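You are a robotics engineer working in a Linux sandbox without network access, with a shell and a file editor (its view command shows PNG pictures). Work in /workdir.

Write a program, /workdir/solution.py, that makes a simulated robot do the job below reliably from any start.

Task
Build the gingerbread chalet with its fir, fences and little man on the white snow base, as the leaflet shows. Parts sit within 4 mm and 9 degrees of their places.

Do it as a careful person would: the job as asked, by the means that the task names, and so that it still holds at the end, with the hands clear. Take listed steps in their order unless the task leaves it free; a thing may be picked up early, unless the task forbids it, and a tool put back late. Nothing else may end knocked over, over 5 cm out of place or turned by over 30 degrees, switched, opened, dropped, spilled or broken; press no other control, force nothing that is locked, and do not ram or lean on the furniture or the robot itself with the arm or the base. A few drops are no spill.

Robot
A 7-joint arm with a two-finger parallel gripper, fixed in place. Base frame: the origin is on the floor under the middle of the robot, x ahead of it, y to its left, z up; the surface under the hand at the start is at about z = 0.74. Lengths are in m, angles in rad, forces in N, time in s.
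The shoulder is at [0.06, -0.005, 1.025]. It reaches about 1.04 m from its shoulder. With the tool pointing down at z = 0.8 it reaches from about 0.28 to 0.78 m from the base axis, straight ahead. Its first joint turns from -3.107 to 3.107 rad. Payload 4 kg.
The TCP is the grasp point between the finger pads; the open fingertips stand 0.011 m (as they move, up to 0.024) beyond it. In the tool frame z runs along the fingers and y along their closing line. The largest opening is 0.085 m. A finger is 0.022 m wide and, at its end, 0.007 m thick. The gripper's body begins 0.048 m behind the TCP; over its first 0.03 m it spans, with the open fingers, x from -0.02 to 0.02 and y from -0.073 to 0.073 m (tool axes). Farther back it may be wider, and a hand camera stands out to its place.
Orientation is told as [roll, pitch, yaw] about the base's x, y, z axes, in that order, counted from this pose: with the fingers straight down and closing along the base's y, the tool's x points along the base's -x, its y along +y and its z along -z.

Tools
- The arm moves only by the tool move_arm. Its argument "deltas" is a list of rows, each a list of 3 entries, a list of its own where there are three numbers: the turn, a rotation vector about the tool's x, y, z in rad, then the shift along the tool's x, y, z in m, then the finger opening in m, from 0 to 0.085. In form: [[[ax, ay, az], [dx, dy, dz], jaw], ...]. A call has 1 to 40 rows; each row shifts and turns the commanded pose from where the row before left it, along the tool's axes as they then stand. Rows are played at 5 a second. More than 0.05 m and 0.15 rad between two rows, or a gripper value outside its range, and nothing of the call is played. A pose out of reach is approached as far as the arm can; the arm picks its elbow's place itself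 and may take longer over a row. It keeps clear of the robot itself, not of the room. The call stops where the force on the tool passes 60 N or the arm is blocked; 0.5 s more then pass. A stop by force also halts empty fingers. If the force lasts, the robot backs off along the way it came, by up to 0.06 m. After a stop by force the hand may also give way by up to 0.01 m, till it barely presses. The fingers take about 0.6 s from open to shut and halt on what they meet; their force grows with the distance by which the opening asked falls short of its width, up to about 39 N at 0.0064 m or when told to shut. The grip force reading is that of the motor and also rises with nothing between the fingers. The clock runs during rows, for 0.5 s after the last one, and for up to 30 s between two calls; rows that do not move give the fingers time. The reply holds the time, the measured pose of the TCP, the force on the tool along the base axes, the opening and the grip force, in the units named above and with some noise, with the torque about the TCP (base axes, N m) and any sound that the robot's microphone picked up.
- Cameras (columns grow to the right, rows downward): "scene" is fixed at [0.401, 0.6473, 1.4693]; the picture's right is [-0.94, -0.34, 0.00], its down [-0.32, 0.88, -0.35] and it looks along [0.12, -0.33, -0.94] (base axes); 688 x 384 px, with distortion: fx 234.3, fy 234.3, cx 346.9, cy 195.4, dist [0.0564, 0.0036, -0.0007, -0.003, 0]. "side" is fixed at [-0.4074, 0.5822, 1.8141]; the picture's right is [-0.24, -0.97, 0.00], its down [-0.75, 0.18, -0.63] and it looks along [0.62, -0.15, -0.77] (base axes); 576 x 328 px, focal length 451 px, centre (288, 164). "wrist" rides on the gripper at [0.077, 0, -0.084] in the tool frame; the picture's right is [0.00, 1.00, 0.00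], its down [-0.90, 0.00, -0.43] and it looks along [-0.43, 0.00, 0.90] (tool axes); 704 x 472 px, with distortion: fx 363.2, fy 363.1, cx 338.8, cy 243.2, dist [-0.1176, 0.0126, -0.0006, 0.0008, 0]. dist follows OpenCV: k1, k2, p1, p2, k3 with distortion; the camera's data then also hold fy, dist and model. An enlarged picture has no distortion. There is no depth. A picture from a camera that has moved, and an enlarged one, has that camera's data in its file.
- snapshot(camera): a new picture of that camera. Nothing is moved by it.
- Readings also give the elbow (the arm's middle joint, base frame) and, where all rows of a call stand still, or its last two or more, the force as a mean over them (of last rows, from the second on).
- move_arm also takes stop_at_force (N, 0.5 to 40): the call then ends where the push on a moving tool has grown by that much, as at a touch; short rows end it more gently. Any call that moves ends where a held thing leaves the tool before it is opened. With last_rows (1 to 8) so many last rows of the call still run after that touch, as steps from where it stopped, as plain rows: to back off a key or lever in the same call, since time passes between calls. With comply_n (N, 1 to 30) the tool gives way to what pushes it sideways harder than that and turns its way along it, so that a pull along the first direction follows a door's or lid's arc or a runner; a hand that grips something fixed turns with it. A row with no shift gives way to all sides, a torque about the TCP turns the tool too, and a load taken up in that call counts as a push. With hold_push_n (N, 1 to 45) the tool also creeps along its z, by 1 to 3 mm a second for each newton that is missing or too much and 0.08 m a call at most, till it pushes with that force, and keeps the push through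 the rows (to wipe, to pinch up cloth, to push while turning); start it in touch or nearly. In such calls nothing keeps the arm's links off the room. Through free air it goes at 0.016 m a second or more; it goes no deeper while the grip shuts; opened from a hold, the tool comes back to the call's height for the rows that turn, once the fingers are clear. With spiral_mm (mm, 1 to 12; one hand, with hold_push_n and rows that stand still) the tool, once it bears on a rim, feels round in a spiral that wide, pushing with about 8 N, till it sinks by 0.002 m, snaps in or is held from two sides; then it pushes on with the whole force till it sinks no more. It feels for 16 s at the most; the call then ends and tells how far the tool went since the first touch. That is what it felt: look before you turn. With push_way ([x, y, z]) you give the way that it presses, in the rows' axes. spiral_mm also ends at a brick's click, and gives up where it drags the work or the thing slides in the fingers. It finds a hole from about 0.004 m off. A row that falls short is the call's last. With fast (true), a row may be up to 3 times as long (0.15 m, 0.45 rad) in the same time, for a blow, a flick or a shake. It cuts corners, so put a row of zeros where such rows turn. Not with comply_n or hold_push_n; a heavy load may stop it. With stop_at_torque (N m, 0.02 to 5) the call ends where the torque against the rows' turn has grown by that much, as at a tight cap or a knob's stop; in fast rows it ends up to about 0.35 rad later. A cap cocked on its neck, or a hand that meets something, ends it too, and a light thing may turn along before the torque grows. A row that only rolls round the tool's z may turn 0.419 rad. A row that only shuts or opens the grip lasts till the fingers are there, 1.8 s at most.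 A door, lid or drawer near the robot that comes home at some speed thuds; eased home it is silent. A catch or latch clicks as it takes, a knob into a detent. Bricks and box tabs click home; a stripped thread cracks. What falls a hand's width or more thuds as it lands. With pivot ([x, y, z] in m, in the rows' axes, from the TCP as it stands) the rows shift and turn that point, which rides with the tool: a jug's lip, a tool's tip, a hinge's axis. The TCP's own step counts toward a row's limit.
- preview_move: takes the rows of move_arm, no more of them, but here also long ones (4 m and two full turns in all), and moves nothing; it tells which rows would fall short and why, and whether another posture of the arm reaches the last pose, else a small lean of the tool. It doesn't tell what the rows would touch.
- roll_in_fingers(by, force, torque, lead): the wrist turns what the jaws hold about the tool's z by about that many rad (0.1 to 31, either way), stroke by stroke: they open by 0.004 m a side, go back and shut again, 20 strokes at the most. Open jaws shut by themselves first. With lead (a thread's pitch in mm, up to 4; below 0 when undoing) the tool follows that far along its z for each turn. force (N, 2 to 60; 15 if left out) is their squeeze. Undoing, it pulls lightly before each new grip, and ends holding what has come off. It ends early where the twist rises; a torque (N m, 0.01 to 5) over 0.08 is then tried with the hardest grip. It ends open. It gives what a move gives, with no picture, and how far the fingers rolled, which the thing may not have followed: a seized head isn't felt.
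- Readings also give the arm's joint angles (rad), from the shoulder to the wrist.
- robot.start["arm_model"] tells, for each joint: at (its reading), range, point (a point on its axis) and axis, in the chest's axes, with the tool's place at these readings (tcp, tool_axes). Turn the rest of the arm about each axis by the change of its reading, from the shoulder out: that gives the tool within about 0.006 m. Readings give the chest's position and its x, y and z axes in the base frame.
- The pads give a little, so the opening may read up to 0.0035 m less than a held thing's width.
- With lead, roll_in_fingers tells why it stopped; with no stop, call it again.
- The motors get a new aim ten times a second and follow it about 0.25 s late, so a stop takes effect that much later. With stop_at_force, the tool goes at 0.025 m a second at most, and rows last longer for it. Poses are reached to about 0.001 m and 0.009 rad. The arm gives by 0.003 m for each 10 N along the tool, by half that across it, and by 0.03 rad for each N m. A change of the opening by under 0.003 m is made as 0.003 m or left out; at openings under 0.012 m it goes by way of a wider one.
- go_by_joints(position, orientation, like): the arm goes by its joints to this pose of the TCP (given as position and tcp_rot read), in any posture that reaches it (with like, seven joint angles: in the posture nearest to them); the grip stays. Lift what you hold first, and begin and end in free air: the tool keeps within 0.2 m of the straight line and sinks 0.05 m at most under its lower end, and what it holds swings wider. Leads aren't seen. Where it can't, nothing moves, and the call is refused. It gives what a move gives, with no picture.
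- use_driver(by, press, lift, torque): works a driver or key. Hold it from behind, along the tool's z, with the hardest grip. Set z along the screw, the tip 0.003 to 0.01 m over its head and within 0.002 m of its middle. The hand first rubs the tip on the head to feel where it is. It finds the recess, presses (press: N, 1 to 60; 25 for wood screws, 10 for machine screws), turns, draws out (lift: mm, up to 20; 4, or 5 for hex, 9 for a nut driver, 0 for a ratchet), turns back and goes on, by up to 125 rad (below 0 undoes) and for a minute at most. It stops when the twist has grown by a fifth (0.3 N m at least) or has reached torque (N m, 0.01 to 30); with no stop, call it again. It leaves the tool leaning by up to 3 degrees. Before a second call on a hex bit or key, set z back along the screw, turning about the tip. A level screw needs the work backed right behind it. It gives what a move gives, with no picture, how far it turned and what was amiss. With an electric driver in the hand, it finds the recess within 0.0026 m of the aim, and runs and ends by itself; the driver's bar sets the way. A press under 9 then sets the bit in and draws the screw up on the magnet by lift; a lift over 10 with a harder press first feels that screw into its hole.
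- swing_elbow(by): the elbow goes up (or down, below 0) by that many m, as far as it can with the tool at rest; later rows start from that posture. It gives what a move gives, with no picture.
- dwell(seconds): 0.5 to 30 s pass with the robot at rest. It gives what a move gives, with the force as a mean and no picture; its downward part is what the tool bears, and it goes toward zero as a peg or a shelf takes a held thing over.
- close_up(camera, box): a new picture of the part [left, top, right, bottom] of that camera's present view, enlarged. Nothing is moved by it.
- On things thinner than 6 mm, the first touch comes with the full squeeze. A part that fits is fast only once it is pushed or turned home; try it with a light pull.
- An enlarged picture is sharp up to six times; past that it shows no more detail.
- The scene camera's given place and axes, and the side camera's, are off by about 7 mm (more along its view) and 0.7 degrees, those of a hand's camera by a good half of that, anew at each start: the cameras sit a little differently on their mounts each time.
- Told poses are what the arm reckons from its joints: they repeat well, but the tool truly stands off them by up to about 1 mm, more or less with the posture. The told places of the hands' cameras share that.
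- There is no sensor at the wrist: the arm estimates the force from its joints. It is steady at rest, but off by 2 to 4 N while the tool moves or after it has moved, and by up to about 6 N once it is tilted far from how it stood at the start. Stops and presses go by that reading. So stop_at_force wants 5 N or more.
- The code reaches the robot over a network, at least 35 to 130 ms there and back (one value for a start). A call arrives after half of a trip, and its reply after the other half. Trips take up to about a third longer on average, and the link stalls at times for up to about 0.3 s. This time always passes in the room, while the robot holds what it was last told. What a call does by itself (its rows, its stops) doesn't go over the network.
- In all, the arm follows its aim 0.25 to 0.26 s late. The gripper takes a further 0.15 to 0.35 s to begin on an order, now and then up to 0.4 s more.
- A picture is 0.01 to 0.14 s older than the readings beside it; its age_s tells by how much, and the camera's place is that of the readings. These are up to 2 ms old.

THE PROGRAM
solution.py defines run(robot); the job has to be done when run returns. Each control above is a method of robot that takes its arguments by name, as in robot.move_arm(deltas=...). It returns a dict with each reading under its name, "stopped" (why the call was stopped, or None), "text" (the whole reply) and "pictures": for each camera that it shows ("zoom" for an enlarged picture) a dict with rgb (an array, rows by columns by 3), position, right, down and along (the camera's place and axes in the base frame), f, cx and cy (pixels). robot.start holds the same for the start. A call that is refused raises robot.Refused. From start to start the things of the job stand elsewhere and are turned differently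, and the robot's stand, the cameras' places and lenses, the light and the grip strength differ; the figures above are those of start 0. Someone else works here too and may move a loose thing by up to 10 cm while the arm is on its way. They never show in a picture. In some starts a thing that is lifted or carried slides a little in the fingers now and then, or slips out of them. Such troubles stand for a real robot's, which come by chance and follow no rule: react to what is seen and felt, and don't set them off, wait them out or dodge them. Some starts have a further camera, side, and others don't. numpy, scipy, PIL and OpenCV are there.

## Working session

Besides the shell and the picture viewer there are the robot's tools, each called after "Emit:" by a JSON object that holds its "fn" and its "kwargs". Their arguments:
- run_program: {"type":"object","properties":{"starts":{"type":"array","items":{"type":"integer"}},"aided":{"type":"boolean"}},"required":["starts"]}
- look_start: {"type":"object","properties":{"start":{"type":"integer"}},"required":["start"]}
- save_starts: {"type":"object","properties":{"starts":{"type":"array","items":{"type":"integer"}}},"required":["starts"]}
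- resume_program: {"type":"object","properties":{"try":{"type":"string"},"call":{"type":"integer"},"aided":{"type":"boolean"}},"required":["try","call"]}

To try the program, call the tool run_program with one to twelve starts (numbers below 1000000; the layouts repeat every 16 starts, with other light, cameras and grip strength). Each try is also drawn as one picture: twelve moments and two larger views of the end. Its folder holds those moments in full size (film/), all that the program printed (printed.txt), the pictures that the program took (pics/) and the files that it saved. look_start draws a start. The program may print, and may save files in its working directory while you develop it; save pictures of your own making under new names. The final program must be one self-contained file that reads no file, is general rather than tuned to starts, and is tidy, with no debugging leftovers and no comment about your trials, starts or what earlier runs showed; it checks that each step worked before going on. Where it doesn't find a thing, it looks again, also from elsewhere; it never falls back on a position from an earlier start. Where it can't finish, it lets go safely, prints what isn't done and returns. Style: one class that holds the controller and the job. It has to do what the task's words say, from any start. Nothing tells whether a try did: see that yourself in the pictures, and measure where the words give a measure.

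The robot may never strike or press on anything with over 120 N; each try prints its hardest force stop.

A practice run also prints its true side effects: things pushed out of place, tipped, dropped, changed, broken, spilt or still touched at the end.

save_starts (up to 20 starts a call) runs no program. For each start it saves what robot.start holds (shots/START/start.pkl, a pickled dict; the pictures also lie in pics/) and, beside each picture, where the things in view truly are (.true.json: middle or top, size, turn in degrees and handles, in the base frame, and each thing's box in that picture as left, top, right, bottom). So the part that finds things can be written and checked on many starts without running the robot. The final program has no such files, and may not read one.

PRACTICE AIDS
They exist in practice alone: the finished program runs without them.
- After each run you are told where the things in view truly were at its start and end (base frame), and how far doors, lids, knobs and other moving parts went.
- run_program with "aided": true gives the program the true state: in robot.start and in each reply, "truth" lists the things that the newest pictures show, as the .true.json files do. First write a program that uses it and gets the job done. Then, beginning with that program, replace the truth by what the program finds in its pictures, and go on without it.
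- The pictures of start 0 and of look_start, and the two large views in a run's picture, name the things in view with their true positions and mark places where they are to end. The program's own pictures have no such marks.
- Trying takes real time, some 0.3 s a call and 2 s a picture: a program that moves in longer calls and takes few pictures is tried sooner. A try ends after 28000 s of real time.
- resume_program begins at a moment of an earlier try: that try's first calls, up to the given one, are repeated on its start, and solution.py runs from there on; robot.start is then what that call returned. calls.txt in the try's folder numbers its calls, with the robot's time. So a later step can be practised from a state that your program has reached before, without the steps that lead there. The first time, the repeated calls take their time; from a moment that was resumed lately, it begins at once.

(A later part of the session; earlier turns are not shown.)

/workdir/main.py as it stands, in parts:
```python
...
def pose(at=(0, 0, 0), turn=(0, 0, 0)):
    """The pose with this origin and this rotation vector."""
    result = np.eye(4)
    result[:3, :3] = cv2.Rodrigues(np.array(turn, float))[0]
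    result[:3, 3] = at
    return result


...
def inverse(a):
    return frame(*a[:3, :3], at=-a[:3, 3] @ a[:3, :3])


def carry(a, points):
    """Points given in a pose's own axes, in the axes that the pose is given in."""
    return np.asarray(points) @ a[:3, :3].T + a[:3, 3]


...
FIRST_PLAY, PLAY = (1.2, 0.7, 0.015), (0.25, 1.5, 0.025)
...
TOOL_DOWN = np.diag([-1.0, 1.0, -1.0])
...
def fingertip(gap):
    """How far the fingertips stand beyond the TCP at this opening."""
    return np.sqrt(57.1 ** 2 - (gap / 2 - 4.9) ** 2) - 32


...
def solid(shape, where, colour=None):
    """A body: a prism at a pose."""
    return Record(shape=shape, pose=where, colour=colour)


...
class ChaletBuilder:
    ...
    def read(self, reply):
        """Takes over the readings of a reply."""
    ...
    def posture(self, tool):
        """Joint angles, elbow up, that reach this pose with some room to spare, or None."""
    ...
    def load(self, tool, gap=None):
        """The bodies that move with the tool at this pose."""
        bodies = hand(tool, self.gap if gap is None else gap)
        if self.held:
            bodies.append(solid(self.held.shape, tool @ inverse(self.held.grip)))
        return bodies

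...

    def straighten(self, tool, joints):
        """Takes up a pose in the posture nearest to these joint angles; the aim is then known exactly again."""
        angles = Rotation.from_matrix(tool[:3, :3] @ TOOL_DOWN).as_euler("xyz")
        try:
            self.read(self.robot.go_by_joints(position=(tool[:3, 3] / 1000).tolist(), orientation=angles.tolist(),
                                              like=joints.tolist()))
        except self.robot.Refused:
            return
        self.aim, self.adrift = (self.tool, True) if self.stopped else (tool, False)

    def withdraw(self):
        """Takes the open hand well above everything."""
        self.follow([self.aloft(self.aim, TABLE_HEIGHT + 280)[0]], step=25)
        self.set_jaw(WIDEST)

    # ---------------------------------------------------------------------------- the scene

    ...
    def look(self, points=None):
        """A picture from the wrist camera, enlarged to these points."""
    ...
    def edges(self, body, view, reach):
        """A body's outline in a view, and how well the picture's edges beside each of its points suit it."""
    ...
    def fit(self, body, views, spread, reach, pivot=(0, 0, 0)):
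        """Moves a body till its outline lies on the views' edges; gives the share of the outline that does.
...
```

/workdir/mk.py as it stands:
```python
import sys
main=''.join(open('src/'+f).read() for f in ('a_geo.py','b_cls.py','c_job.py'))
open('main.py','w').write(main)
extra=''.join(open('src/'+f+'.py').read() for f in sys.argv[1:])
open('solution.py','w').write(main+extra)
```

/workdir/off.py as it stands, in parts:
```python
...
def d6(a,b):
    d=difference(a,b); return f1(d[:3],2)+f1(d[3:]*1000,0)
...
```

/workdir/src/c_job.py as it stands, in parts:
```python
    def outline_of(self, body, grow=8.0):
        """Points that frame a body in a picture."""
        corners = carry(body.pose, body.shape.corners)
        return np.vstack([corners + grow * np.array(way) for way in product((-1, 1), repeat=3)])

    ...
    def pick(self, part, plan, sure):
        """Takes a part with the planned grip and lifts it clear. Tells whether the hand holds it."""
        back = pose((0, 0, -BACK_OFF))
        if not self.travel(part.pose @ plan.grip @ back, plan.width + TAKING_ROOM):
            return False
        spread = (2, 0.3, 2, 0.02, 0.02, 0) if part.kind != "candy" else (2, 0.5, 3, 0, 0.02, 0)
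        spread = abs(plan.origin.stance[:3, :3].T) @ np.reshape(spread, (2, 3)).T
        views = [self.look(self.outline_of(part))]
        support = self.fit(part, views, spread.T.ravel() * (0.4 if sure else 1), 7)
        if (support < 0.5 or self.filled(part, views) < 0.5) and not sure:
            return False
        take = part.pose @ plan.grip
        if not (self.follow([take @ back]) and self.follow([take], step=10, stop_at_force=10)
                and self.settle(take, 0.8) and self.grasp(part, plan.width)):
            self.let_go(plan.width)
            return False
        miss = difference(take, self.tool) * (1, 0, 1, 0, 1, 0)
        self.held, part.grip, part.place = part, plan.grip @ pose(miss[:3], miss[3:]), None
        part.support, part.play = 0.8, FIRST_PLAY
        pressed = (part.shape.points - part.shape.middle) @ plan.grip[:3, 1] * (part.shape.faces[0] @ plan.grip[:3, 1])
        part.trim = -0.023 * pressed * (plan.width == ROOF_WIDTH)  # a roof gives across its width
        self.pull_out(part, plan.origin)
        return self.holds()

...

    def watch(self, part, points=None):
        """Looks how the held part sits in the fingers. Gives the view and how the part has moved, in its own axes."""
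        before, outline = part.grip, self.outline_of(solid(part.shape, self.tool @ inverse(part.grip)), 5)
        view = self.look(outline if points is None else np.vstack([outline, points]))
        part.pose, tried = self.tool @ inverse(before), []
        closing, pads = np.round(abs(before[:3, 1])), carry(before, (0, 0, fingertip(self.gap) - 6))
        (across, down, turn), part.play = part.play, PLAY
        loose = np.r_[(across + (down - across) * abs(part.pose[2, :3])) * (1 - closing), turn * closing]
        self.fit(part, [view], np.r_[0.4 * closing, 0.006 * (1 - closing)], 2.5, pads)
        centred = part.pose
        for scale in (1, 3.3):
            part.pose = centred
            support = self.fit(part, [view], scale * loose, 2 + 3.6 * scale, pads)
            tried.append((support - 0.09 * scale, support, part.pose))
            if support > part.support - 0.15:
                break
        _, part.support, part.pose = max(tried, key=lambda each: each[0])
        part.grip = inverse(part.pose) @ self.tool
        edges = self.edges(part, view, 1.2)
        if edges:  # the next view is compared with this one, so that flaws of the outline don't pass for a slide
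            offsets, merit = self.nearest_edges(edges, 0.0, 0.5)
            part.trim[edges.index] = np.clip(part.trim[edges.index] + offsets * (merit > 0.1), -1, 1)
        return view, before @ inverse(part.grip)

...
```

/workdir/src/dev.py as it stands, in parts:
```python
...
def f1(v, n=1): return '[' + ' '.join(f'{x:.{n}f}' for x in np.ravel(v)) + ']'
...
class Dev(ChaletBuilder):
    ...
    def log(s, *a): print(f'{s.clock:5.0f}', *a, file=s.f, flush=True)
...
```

```bash
cd /workdir && awk '$1>=657 && $1<=790' runs/046_start65/log.txt | grep -vE "filled|settle|roof\*| base " | cut -c1-150 | head -24; sed -n '388,408p' runs/046_start65/calls.txt | cut -c1-170; echo ==67; awk '$1>=660 && $1<=700' runs/046_start67/log.txt | grep -E " fit" | cut -c1-120;  awk '$1>=853 && $1<=1041' runs/046_start67/log.txt | grep -E "FIND|PICK|watch|went|PUT" | cut -c1-120
```

```text
  657 PUT -> False
  692 fit149 L[74] roof 0.83/166 [0.11 0.01 -0.02][-0 -2 4]
  692 FIND c411 roof True 0.03 [0.11 0.01 -0.02][-0 -2 4]
  692 PICK c411 roof [-7 39 12] [0.64 0.00 -0.77] [0.77 -0.00 0.64] cost 1.43 True real 875
  711 fit150 L[75] roof 0.95/155 [-0.09 -0.07 -0.89][-4 2 0]
  722 TEXT stopped in row 1: the held thing left the tool; the commanded pose is now the measured one | None []
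  722  mv c424 False [394.4 598.1 816.8] err  F [1.2 -2.7 -0.7] gap 77.2 2.2 {}
  726  grasp True 77.5/1.2 77.2/2.0 77.2/2.2 75.9/4.4 75.9/4.1 75.9/4.1 75.9/4.1
  728 PICK -> True
  728 PUT c430 roof True
  741  watch [-0.05 0.01 0.03][-2 -10 -1] F [0.4 -2.8 -1.5] 75.9/3.9
  749  watch [0.01 -0.05 0.01][-0 1 -0] F [0.2 -2.3 -1.0] 75.9/4.1
  750  watch [-0.06 0.03 0.97][-0 16 0] F [1.8 -2.7 -0.3] 75.9/4.5
  750  THREAD c439 11.5
  754  watch [-0.02 0.05 0.03][-1 -0 -1] F [2.4 -2.8 -0.6] 75.9/3.9
  754  went_in True [0.02 5.30 -1.68][-5 -0 -4] lag -0.8 0.0
  754  THREAD -> True
  756  watch [-0.01 0.04 -0.07][-2 4 0] F [3.2 -2.9 0.3] 75.9/5.0
  756  went_in True [0.33 0.61 -0.36][-5 -0 -7] lag -0.7 0.5
  756 PUT -> True
  768 fit164 L[81] roof 0.82/183 [0.06 -0.46 -1.09][3 3 5]
  768 FIND c451 roof True 0.27 [0.06 -0.46 -1.09][3 3 5]
  768 BRING c451 roof True
  768 PICK c451 candy [0 22 0] [0.00 -1.00 0.00] [0.00 0.00 -1.00] cost 0.10 True real 973
388 630.3 s move_arm
389 631.1 s move_arm
390 632.0 s move_arm
391 632.8 s move_arm
392 634.6 s move_arm
393 637.4 s move_arm
394 645.3 s move_arm
395 646.3 s move_arm
396 647.7 s move_arm
397 649.3 s move_arm
398 657.3 s move_arm
399 658.3 s move_arm
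400 660.8 s move_arm
401 663.7 s go_by_joints
402 669.2 s move_arm
403 671.2 s move_arm
404 672.2 s move_arm
405 673.9 s move_arm
406 676.0 s move_arm
407 685.4 s move_arm
408 688.9 s move_arm
==67
  686 fit102 L[51] roof* 0.81/84 [-0.00 0.00 0.27][3 2 -0]
  686 fit103 L[51] roof* 0.50/87 [0.59 0.00 -0.00][0 0 -4]
  686 fit104 L[51] roof* 0.75/76 [-5.27 0.00 -0.00][0 0 13]
  686 fit105 L[51] base 0.97/258 [0.13 1.11 0.03][-0 -0 -3]
  689 fit106 L[52] roof* 0.91/76 [0.00 0.00 0.00][-0 0 0]
  689 fit107 L[52] roof* 0.12/76 [-0.07 0.01 -0.00][0 0 -2]
  689 fit108 L[52] roof* 0.38/69 [1.83 -0.22 0.00][-0 -0 43]
  689 fit109 L[52] base 1.00/135 [-0.35 -0.76 -0.01][0 -0 1]
  691 fit110 L[53] roof* 0.87/69 [-0.00 -0.00 0.00][0 -0 0]
  691 fit111 L[53] roof* 0.21/69 [0.08 -0.01 0.00][-0 -0 2]
  691 fit112 L[53] roof* 0.25/69 [0.10 -0.01 0.00][-0 -0 2]
  691 fit113 L[53] base 1.00/120 [-0.28 -0.18 0.00][0 0 -1]
  694 fit114 L[54] roof* 0.85/53 [0.00 0.00 -0.07][-1 2 0]
  694 fit115 L[54] roof* 0.31/53 [-0.09 0.01 0.00][-0 0 -2]
  696 fit116 L[55] roof* 0.88/67 [-0.00 -0.00 0.06][1 -2 -0]
  696 fit117 L[55] roof* 0.21/67 [0.00 -0.00 -0.00][0 -0 0]
  696 fit118 L[55] base 1.00/119 [0.29 0.17 -0.01][0 -0 -2]
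  700 fit119 L[56] roof* 0.88/69 [-0.00 -0.00 0.01][0 -1 0]
  700 fit120 L[56] roof* 0.87/69 [1.83 -0.20 -0.00][0 -0 38]
  700 fit121 L[56] base 0.96/269 [0.35 0.45 0.02][-0 -0 1]
  879 FIND c645 roof False 0.00 [0.00 0.00 0.00][0 0 0]
  898 FIND c660 roof False 0.00 [0.00 0.00 0.00][0 0 0]
  974 FIND c700 roof True 0.35 [1.23 -0.96 0.27][4 2 8]
  974 PICK c700 roof [0 65 0] [0.00 -1.00 0.00] [-1.00 0.00 0.00] cost 0.01 True real 1248
  997 PICK -> True
  997 PUT c716 roof True
 1006  watch [0.65 0.00 0.25][3 1 -4] F [-0.6 -1.6 0.6] 7.6/3.3
 1009  watch [-0.18 -0.00 0.01][-0 1 -3] F [0.2 -0.8 0.7] 7.6/3.6
 1011  watch [0.01 0.00 -0.04][0 0 0] F [-0.7 -1.4 0.6] 7.6/4.1
 1017  watch [-0.29 -0.00 0.09][0 1 -5] F [-0.1 -1.6 -1.0] 8.0/3.5
 1017  went_in True [-0.54 5.16 -0.88][2 -6 -5] lag -0.6 0.1
 1018  watch [-0.29 -0.00 0.02][1 -1 -7] F [-0.4 -0.5 2.1] 7.6/4.8
 1018  went_in True [-0.80 0.86 -0.52][1 -7 2] lag 0.2 0.6
 1018 PUT -> True
 1041 FIND c744 roof True 0.53 [-1.97 0.23 -0.67][2 4 2]
 1041 PICK c744 roof [10 62 0] [-0.64 -0.77 0.00] [0.77 -0.64 0.00] cost 5.32 False real 1328
```

```bash
cd /workdir && ls shots | tr '\n' ' '; cat > src/exp9.py <<'EOF'

START = 1
def run(robot):
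    c = Dev(robot)
    print('joints', f1(c.joints, 2), 'tool', f1(c.tool[:3, 3]), 'limits', f1(c.arm.limits, 2))
    first = c.posture(c.tool); print('posture', None if first is None else f1(first, 2))
    angles = Rotation.from_matrix(c.tool[:3, :3] @ TOOL_DOWN).as_euler("xyz")
    for like in (first, c.joints):
        try:
            r = robot.go_by_joints(position=(c.tool[:3, 3] / 1000).tolist(), orientation=angles.tolist(), like=like.tolist())
            print('ok', f1(r['joint angles'], 2), r.get('stopped'))
        except robot.Refused as e:
            print('refused', e)
EOF
python3 mk.py dev exp9; python3 - <<'EOF'
import cv2,numpy as np
ims=[cv2.imread(f'/workdir/runs/046_start67/F{n}.jpg') for n in (103,104,108,111)]
ims=[cv2.resize(i,(640,int(640*i.shape[0]/i.shape[1]))) for i in ims]; h=max(i.shape[0] for i in ims)
ims=[np.pad(i,((0,h-i.shape[0]),(0,0),(0,0))) for i in ims]
cv2.imwrite('/workdir/v/a.png',np.vstack([np.hstack(ims[:2]),np.hstack(ims[2:])]))
EOF
```

```text
0 1 10 11 12 13 14 15 2 3 4 45 47 5 6 7 8 9 
```

View /workdir/v/a.png

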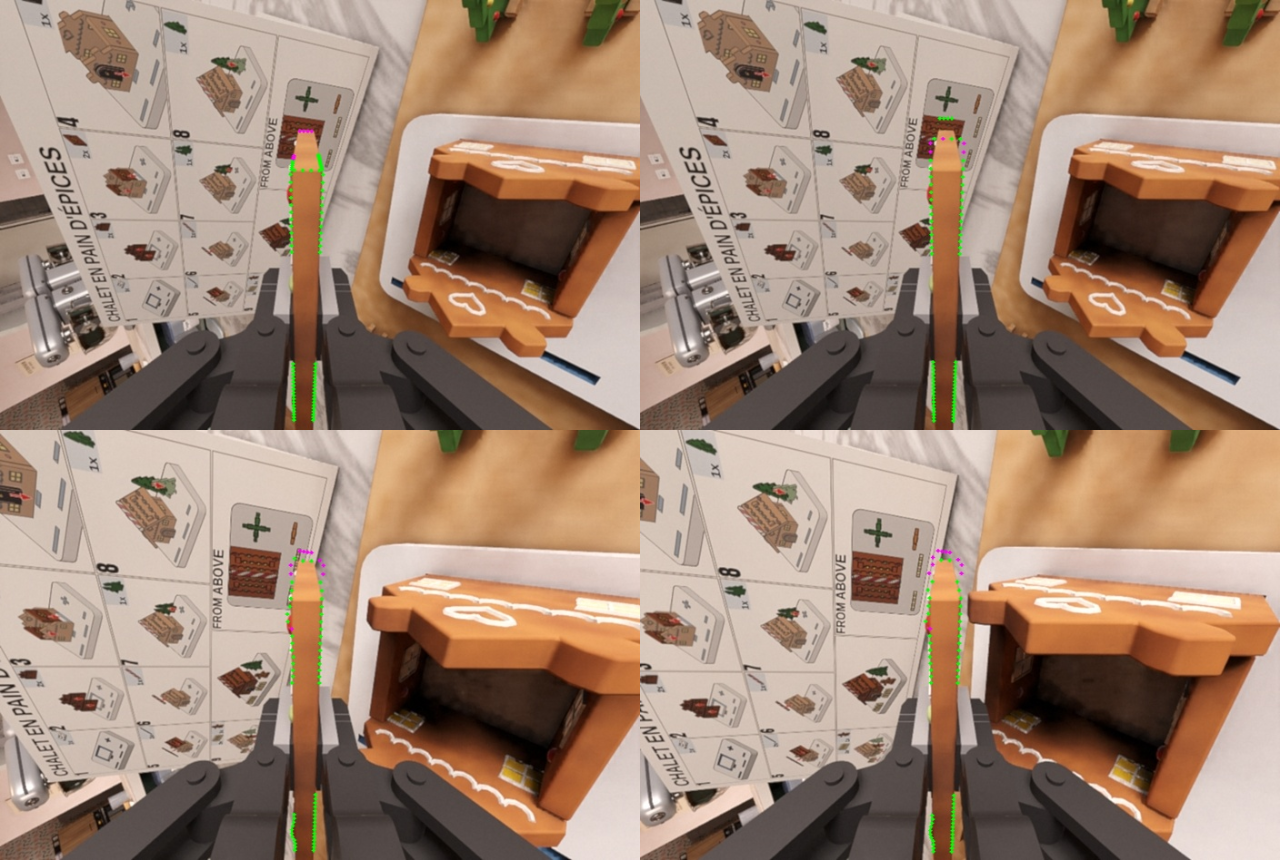

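Emit:
{"fn": "resume_program", "kwargs": {"try": "046_start65", "call": 393}}

```text
start 65: the program ran to its end; ended at 639 s after 3 calls; force stops 0; side effects: chalet roof is still touched; picture: runs/047_start65/film.png
truly, at the start (base frame, m): snow base middle [0.582, 0.332, 0.765], turned -44.0 degrees; gingerbread gable middle [0.46, 0.494, 0.805], turned -44.0 degrees; gingerbread wall middle [0.383, 0.415, 0.781], turned -44.0 degrees; gingerbread roof middle [0.361, 0.563, 0.791], turned -44.0 degrees; white chocolate fence middle [0.761, 0.087, 0.772], turned -44.0 degrees; gingerbread gable middle [0.499, 0.533, 0.805], turned -44.0 degrees; gingerbread wall middle [0.422, 0.454, 0.781], turned -44.0 degrees; gingerbread roof middle [0.403, 0.606, 0.791], turned -44.0 degrees; white chocolate fence middle [0.8, 0.126, 0.772], turned -44.0 degrees; candy stick middle [0.312, 0.514, 0.766], turned -115.0 degrees; chocolate door middle [0.838, 0.165, 0.779], turned -44.0 degrees; fir half with a split top middle [0.735, 0.224, 0.79], turned -44.0 degrees; fir half with a split foot middle [0.774, 0.263, 0.799], turned -44.0 degrees; gingerbread man middle [0.676, 0.163, 0.787], turned -44.0 degrees; chalet board middle [0.575, 0.325, 0.752], turned -44.0 degrees
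truly, at the end (base frame, m): snow base middle [0.582, 0.332, 0.765], turned -44.0 degrees; gingerbread gable middle [0.61, 0.404, 0.819], turned 136.0 degrees; gingerbread wall middle [0.609, 0.346, 0.795], turned -134.0 degrees; gingerbread roof middle [0.56, 0.398, 0.847], turned -134.0 degrees; white chocolate fence middle [0.761, 0.087, 0.772], turned -44.0 degrees; gingerbread gable middle [0.553, 0.346, 0.819], turned 135.0 degrees; gingerbread wall middle [0.553, 0.403, 0.795], turned -134.0 degrees; gingerbread roof middle [0.403, 0.606, 1.056], turned -21.0 degrees; white chocolate fence middle [0.8, 0.126, 0.772], turned -44.0 degrees; candy stick middle [0.312, 0.513, 0.766], turned -133.0 degrees; chocolate door middle [0.545, 0.337, 0.793], turned -44.0 degrees; fir half with a split top middle [0.735, 0.224, 0.79], turned -44.0 degrees; fir half with a split foot middle [0.774, 0.263, 0.799], turned -44.0 degrees; gingerbread man middle [0.676, 0.163, 0.787], turned -44.0 degrees
joints [1.91 0.67 1.20 1.63 2.15 -0.46 0.44] tool [393.4 597.4 1062.7] limits [-3.05 3.05 -2.20 2.20 -3.05 3.05 0.03 2.53 -3.05 3.05 -2.04 2.04 -3.05 3.05]
posture [1.19 0.44 0.00 1.60 0.87 0.40 2.05]
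refused it found no way there; nothing moved
ok [1.91 0.67 1.20 1.63 2.15 -0.46 0.44] None
```

```bash
cd /workdir && python3 - <<'EOF'
b=open('src/b_cls.py').read()
old=b[b.index('    def straighten('):b.index('    def withdraw(')]
new='''    def straighten(self, tool, joints):
        """Takes up a pose in the posture nearest to these joint angles, or else to the present ones.

        The aim is then known exactly again.
        """
        angles = Rotation.from_matrix(tool[:3, :3] @ TOOL_DOWN).as_euler("xyz")
        for like in (joints, self.joints):
            try:
                self.read(self.robot.go_by_joints(position=(tool[:3, 3] / 1000).tolist(),
                                                  orientation=angles.tolist(), like=like.tolist()))
            except self.robot.Refused:
                continue
            self.aim, self.adrift = (self.tool, True) if self.stopped else (tool, False)
            return

'''
b=b.replace(old,new); open('src/b_cls.py','w').write(b)
c=open('src/c_job.py').read()
old=c[c.index('    def watch('):c.index('        edges = self.edges(part, view, 1.2)')]
new='''    def watch(self, part, points=None):
        """Looks how the held part sits in the fingers. Gives the view and how the part has moved, in its own axes.

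        It is sought where it was last seen and where it was taken, and farther off if neither suits the view.
        """
        before, outline = part.grip, self.outline_of(solid(part.shape, self.tool @ inverse(part.grip)), 5)
        view = self.look(outline if points is None else np.vstack([outline, points]))
        closing, pads = np.round(abs(before[:3, 1])), carry(before, (0, 0, fingertip(self.gap) - 6))
        last, tried = (before, part.trim, part.play), []
        for guess, scale, doubt in ((last, 1, 0.0), (part.taken, 1, 0.15), (last, 3.3, 0.21)):
            if scale > 1 and max(each[1] for each in tried) > part.support - 0.15:
                break
            grip, part.trim, (across, down, turn) = guess
            part.pose = self.tool @ inverse(grip)
            loose = np.r_[(across + (down - across) * abs(part.pose[2, :3])) * (1 - closing), turn * closing]
            self.fit(part, [view], np.r_[0.4 * closing, 0.006 * (1 - closing)], 2.5, pads)
            support = self.fit(part, [view], scale * loose, 2 + 3.6 * scale, pads)
            tried.append((support - doubt, support, part.pose, part.trim.copy()))
        _, part.support, part.pose, part.trim = max(tried, key=lambda each: each[0])
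        part.grip, part.play = inverse(part.pose) @ self.tool, PLAY
'''
c=c.replace(old,new)
c=c.replace('''        part.support, part.play = 0.8, FIRST_PLAY
''','')
c=c.replace('''  # a roof gives across its width
''','''  # a roof gives across its width
        part.support, part.play, part.taken = 0.8, FIRST_PLAY, (part.grip, part.trim, FIRST_PLAY)
''')
open('src/c_job.py','w').write(c)
EOF
python3 mk.py dev; awk 'length>120' main.py
cat > t43.py <<'EOF'
# replays the in-hand looks of logged runs with the present watch() and lists where it ends up elsewhere
from off import *
import re,glob
from multiprocessing import Pool
def go(run):
    holds=[]; lastL=None; out=[]; n=0
    for line in open(f'runs/{run}/log.txt'):
        if 'PICK -> True' in line: holds.append([])
        m=re.search(r'fit(\d+) L\[(\d+)\] (\w+)\* (\S+)/',line)
        if m and m[2]!=lastL: lastL=m[2]; holds[-1].append([int(m[1]),None,[]])
        if m: holds[-1][-1][2].append(float(m[4]))
        m=re.search(r'watch \[([^\]]*)\]\[([^\]]*)\]',line)
        if m: holds[-1][-1][1]=pose([float(x) for x in m[1].split()],np.array([float(x) for x in m[2].split()])/1000)
    for seq in holds:
        st=None; shown=0
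        for k,(f,moved,sups) in enumerate(seq):
            c,b,views,d=load(run,f); v=views[0]; c.tool,c.gap=v.tool,v.gap; c.look=lambda points=None: v
            old=inverse(moved)@b.grip
            if st is None: st=dict(support=0.8,play=FIRST_PLAY,taken=(b.grip,b.trim,FIRST_PLAY),grip=b.grip,trim=b.trim)
            vars(b).update(st); c.watch(b); st={key:getattr(b,key) for key in st}; n+=1
            gap=abs(carry(inverse(b.grip),b.shape.corners)-carry(inverse(old),b.shape.corners)).max()
            if abs(gap-shown)>1.0:
                shown=gap; out.append(f'{run[-2:]} F{f} {b.kind} look{k} gap {gap:.1f} old {sups[1:]} '+d6(np.eye(4),st['taken'][0]@inverse(old))+f' new {b.support:.2f} '+d6(np.eye(4),st['taken'][0]@inverse(b.grip)))
    return n,out
if __name__=='__main__':
    runs=[r[5:] for p in sys.argv[1:] for r in sorted(glob.glob(f'runs/{p}*'))]
    res=Pool(2).map(go,runs,1); print(sum(n for n,_ in res),'looks')
    for _,out in res:
        for l in out: print(l)
EOF
time OMP_NUM_THREADS=1 timeout 560 python3 t43.py 046_start | cut -c1-190 | head -40
```

```text
968 looks
65 F13 gable look1 gap 1.2 old [0.63, 0.9] [-0.59 0.28 -0.08][3 2 -7] new 0.63 [0.57 -0.00 -0.08][4 2 4]
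65 F54 wall look4 gap 1.1 old [0.73, 0.93] [-0.24 0.16 -0.20][-4 4 -26] new 0.93 [0.86 -0.39 0.08][-5 -1 -9]
65 F74 wall look3 gap 1.8 old [0.45, 0.93] [-1.47 5.86 0.31][1 -1 13] new 0.72 [0.33 4.26 0.18][2 -1 16]
65 F82 wall look6 gap 7.4 old [0.57, 0.72] [-1.41 6.21 0.07][4 3 15] new 0.93 [0.15 -0.35 0.09][-2 -1 -8]
65 F87 wall look8 gap 4.4 old [0.86] [-1.75 4.19 -0.05][3 1 4] new 0.67 [0.46 0.11 -0.12][-1 -5 -4]
66 F16 gable look2 gap 1.9 old [0.57, 0.66] [0.18 -0.20 0.25][1 1 2] new 0.73 [-1.68 0.68 0.09][3 2 -14]
67 F18 gable look2 gap 1.6 old [0.61] [1.86 0.09 -0.43][4 1 7] new 0.87 [0.33 0.50 0.58][-2 8 -6]
67 F82 wall look6 gap 2.0 old [0.5, 1.0] [-0.62 0.83 0.36][2 1 -37] new 0.83 [0.25 0.11 0.32][2 0 1]
67 F102 roof look0 gap 6.1 old [0.5, 0.75] [-5.27 0.00 0.28][3 2 13] new 0.87 [-5.75 0.68 0.28][3 2 -70]
67 F106 roof look1 gap 8.8 old [0.12, 0.38] [-3.44 -0.19 0.27][3 2 56] new 0.88 [0.46 0.01 0.22][3 3 -5]
67 F141 roof look13 gap 5.9 old [0.24] [-3.31 -0.18 0.34][4 3 53] new 0.52 [-1.05 0.00 0.23][2 5 7]
67 F143 roof look14 gap 4.9 old [0.48] [-3.89 -0.12 0.29][3 2 40] new 0.50 [-0.51 -0.01 0.18][2 5 20]
67 F187 roof look13 gap 5.3 old [0.13] [-5.40 0.85 0.26][5 -1 -74] new 0.35 [-0.31 -0.01 0.26][3 2 2]
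67 F233 roof look0 gap 6.7 old [0.5, 0.63] [0.65 -0.00 0.25][3 1 -4] new 0.87 [-5.93 0.73 0.26][3 1 -72]
67 F237 roof look1 gap 0.3 old [0.86] [0.47 0.00 0.26][3 2 -7] new 0.88 [0.43 0.02 0.17][2 4 -6]
67 F381 man look3 gap 1.6 old [0.74, 0.77] [0.07 0.76 0.79][-9 0 26] new 1.00 [-0.11 -0.25 0.44][-4 1 2]
68 F112 roof look2 gap 1.6 old [0.58, 0.92] [0.47 -0.14 0.07][-2 1 20] new 1.00 [0.49 -0.86 0.08][-2 1 8]
72 F19 gable look3 gap 1.6 old [0.66, 0.94] [-1.32 0.18 0.01][0 0 -18] new 0.84 [0.25 0.07 -0.01][1 -1 3]
73 F59 wall look6 gap 1.8 old [0.75] [-0.80 -0.08 0.46][-0 1 -41] new 1.00 [-0.28 -0.12 0.23][2 4 -1]
73 F133 roof look3 gap 1.9 old [0.67] [0.43 -0.13 0.65][-4 6 -5] new 1.00 [-0.75 0.53 0.53][-1 6 -20]
real	2m11.201s
user	4m17.712s
sys	0m0.825s
```

```bash
cd /workdir; ls; diff src/c_job.py src_bak13/c_job.py; diff src/b_cls.py src_bak13/b_cls.py; diff src/a_geo.py src_bak13/a_geo.py; wc -l src/*.py main.py
```

```text
a.txt
a1.txt
a2.txt
cal14.npy
cal14b.npy
cal_multi.pk
calib0.py
calib1.py
calib2.py
calib3.py
f0.txt
f1.txt
fing1.py
layouts.py
lib0.py
m1.py
m2.py
main.py
main_t.py
meas.py
mk.py
mont.py
n2.txt
n3.txt
n4.txt
new13.txt
off.py
old13.txt
pics
prof
rect1.py
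runs
sc.py
scan.py
shots
show.py
slides.py
sol_030.py
sol_033.py
sol_034.py
sol_044.py
sol_046.py
solution.py
src
src_bak10
src_bak11
src_bak12
src_bak13
src_bak3
src_bak5
src_bak6
src_bak7
src_bak8
src_bak9
start0
t1.py
t10.py
t11.py
t12.py
t13.py
t14.py
t15.py
t16.py
t17.py
t18.py
t19.py
t2.py
t20.py
t21.py
t22.py
t23.py
t24.py
t25.py
t26.py
t27.py
t28.py
t29.py
t3.py
t30.py
t31.py
t32.py
t33.py
t34.py
t35.py
t36.py
t37.py
t38.py
t39.py
t4.py
t40.py
t41.py
t42.py
t43.py
t5.py
t6.py
t7.py
t8.py
t9.py
tcol.py
tplan.py
truth.py
tspot.py
v
317a318
>         part.support, part.play = 0.8, FIRST_PLAY
320d320
<         part.support, part.play, part.taken = 0.8, FIRST_PLAY, (part.grip, part.trim, FIRST_PLAY)
336,339c336
<         """Looks how the held part sits in the fingers. Gives the view and how the part has moved, in its own axes.
< 
<         It is sought where it was last seen and where it was taken, and farther off if neither suits the view.
<         """
---
>         """Looks how the held part sits in the fingers. Gives the view and how the part has moved, in its own axes."""
341a339
>         part.pose, tried = self.tool @ inverse(before), []
343,350c341,346
<         last, tried = (before, part.trim, part.play), []
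<         for guess, scale, doubt in ((last, 1, 0.0), (part.taken, 1, 0.15), (last, 3.3, 0.21)):
<             if scale > 1 and max(each[1] for each in tried) > part.support - 0.15:
<                 break
<             grip, part.trim, (across, down, turn) = guess
<             part.pose = self.tool @ inverse(grip)
<             loose = np.r_[(across + (down - across) * abs(part.pose[2, :3])) * (1 - closing), turn * closing]
<             self.fit(part, [view], np.r_[0.4 * closing, 0.006 * (1 - closing)], 2.5, pads)
---
>         (across, down, turn), part.play = part.play, PLAY
>         loose = np.r_[(across + (down - across) * abs(part.pose[2, :3])) * (1 - closing), turn * closing]
>         self.fit(part, [view], np.r_[0.4 * closing, 0.006 * (1 - closing)], 2.5, pads)
>         centred = part.pose
>         for scale in (1, 3.3):
>             part.pose = centred
352,354c348,352
<             tried.append((support - doubt, support, part.pose, part.trim.copy()))
<         _, part.support, part.pose, part.trim = max(tried, key=lambda each: each[0])
<         part.grip, part.play = inverse(part.pose) @ self.tool, PLAY
---
>             tried.append((support - 0.09 * scale, support, part.pose))
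>             if support > part.support - 0.15:
>                 break
>         _, part.support, part.pose = max(tried, key=lambda each: each[0])
>         part.grip = inverse(part.pose) @ self.tool
156,159c156
<         """Takes up a pose in the posture nearest to these joint angles, or else to the present ones.
< 
<         The aim is then known exactly again.
<         """
---
>         """Takes up a pose in the posture nearest to these joint angles; the aim is then known exactly again."""
161,167c158,161
<         for like in (joints, self.joints):
<             try:
<                 self.read(self.robot.go_by_joints(position=(tool[:3, 3] / 1000).tolist(),
<                                                   orientation=angles.tolist(), like=like.tolist()))
<             except self.robot.Refused:
<                 continue
<             self.aim, self.adrift = (self.tool, True) if self.stopped else (tool, False)
---
>         try:
>             self.read(self.robot.go_by_joints(position=(tool[:3, 3] / 1000).tolist(), orientation=angles.tolist(),
>                                               like=joints.tolist()))
>         except self.robot.Refused:
168a163
>         self.aim, self.adrift = (self.tool, True) if self.stopped else (tool, False)
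   398 src/a_geo.py
   593 src/b_cls.py
   532 src/c_job.py
   117 src/dev.py
    28 src/drop.py
     7 src/exp1.py
    14 src/exp2.py
    26 src/exp3.py
    26 src/exp4.py
    23 src/exp5.py
    24 src/exp6.py
    30 src/exp7.py
    20 src/exp8.py
    13 src/exp9.py
  1523 main.py
  3374 total
```

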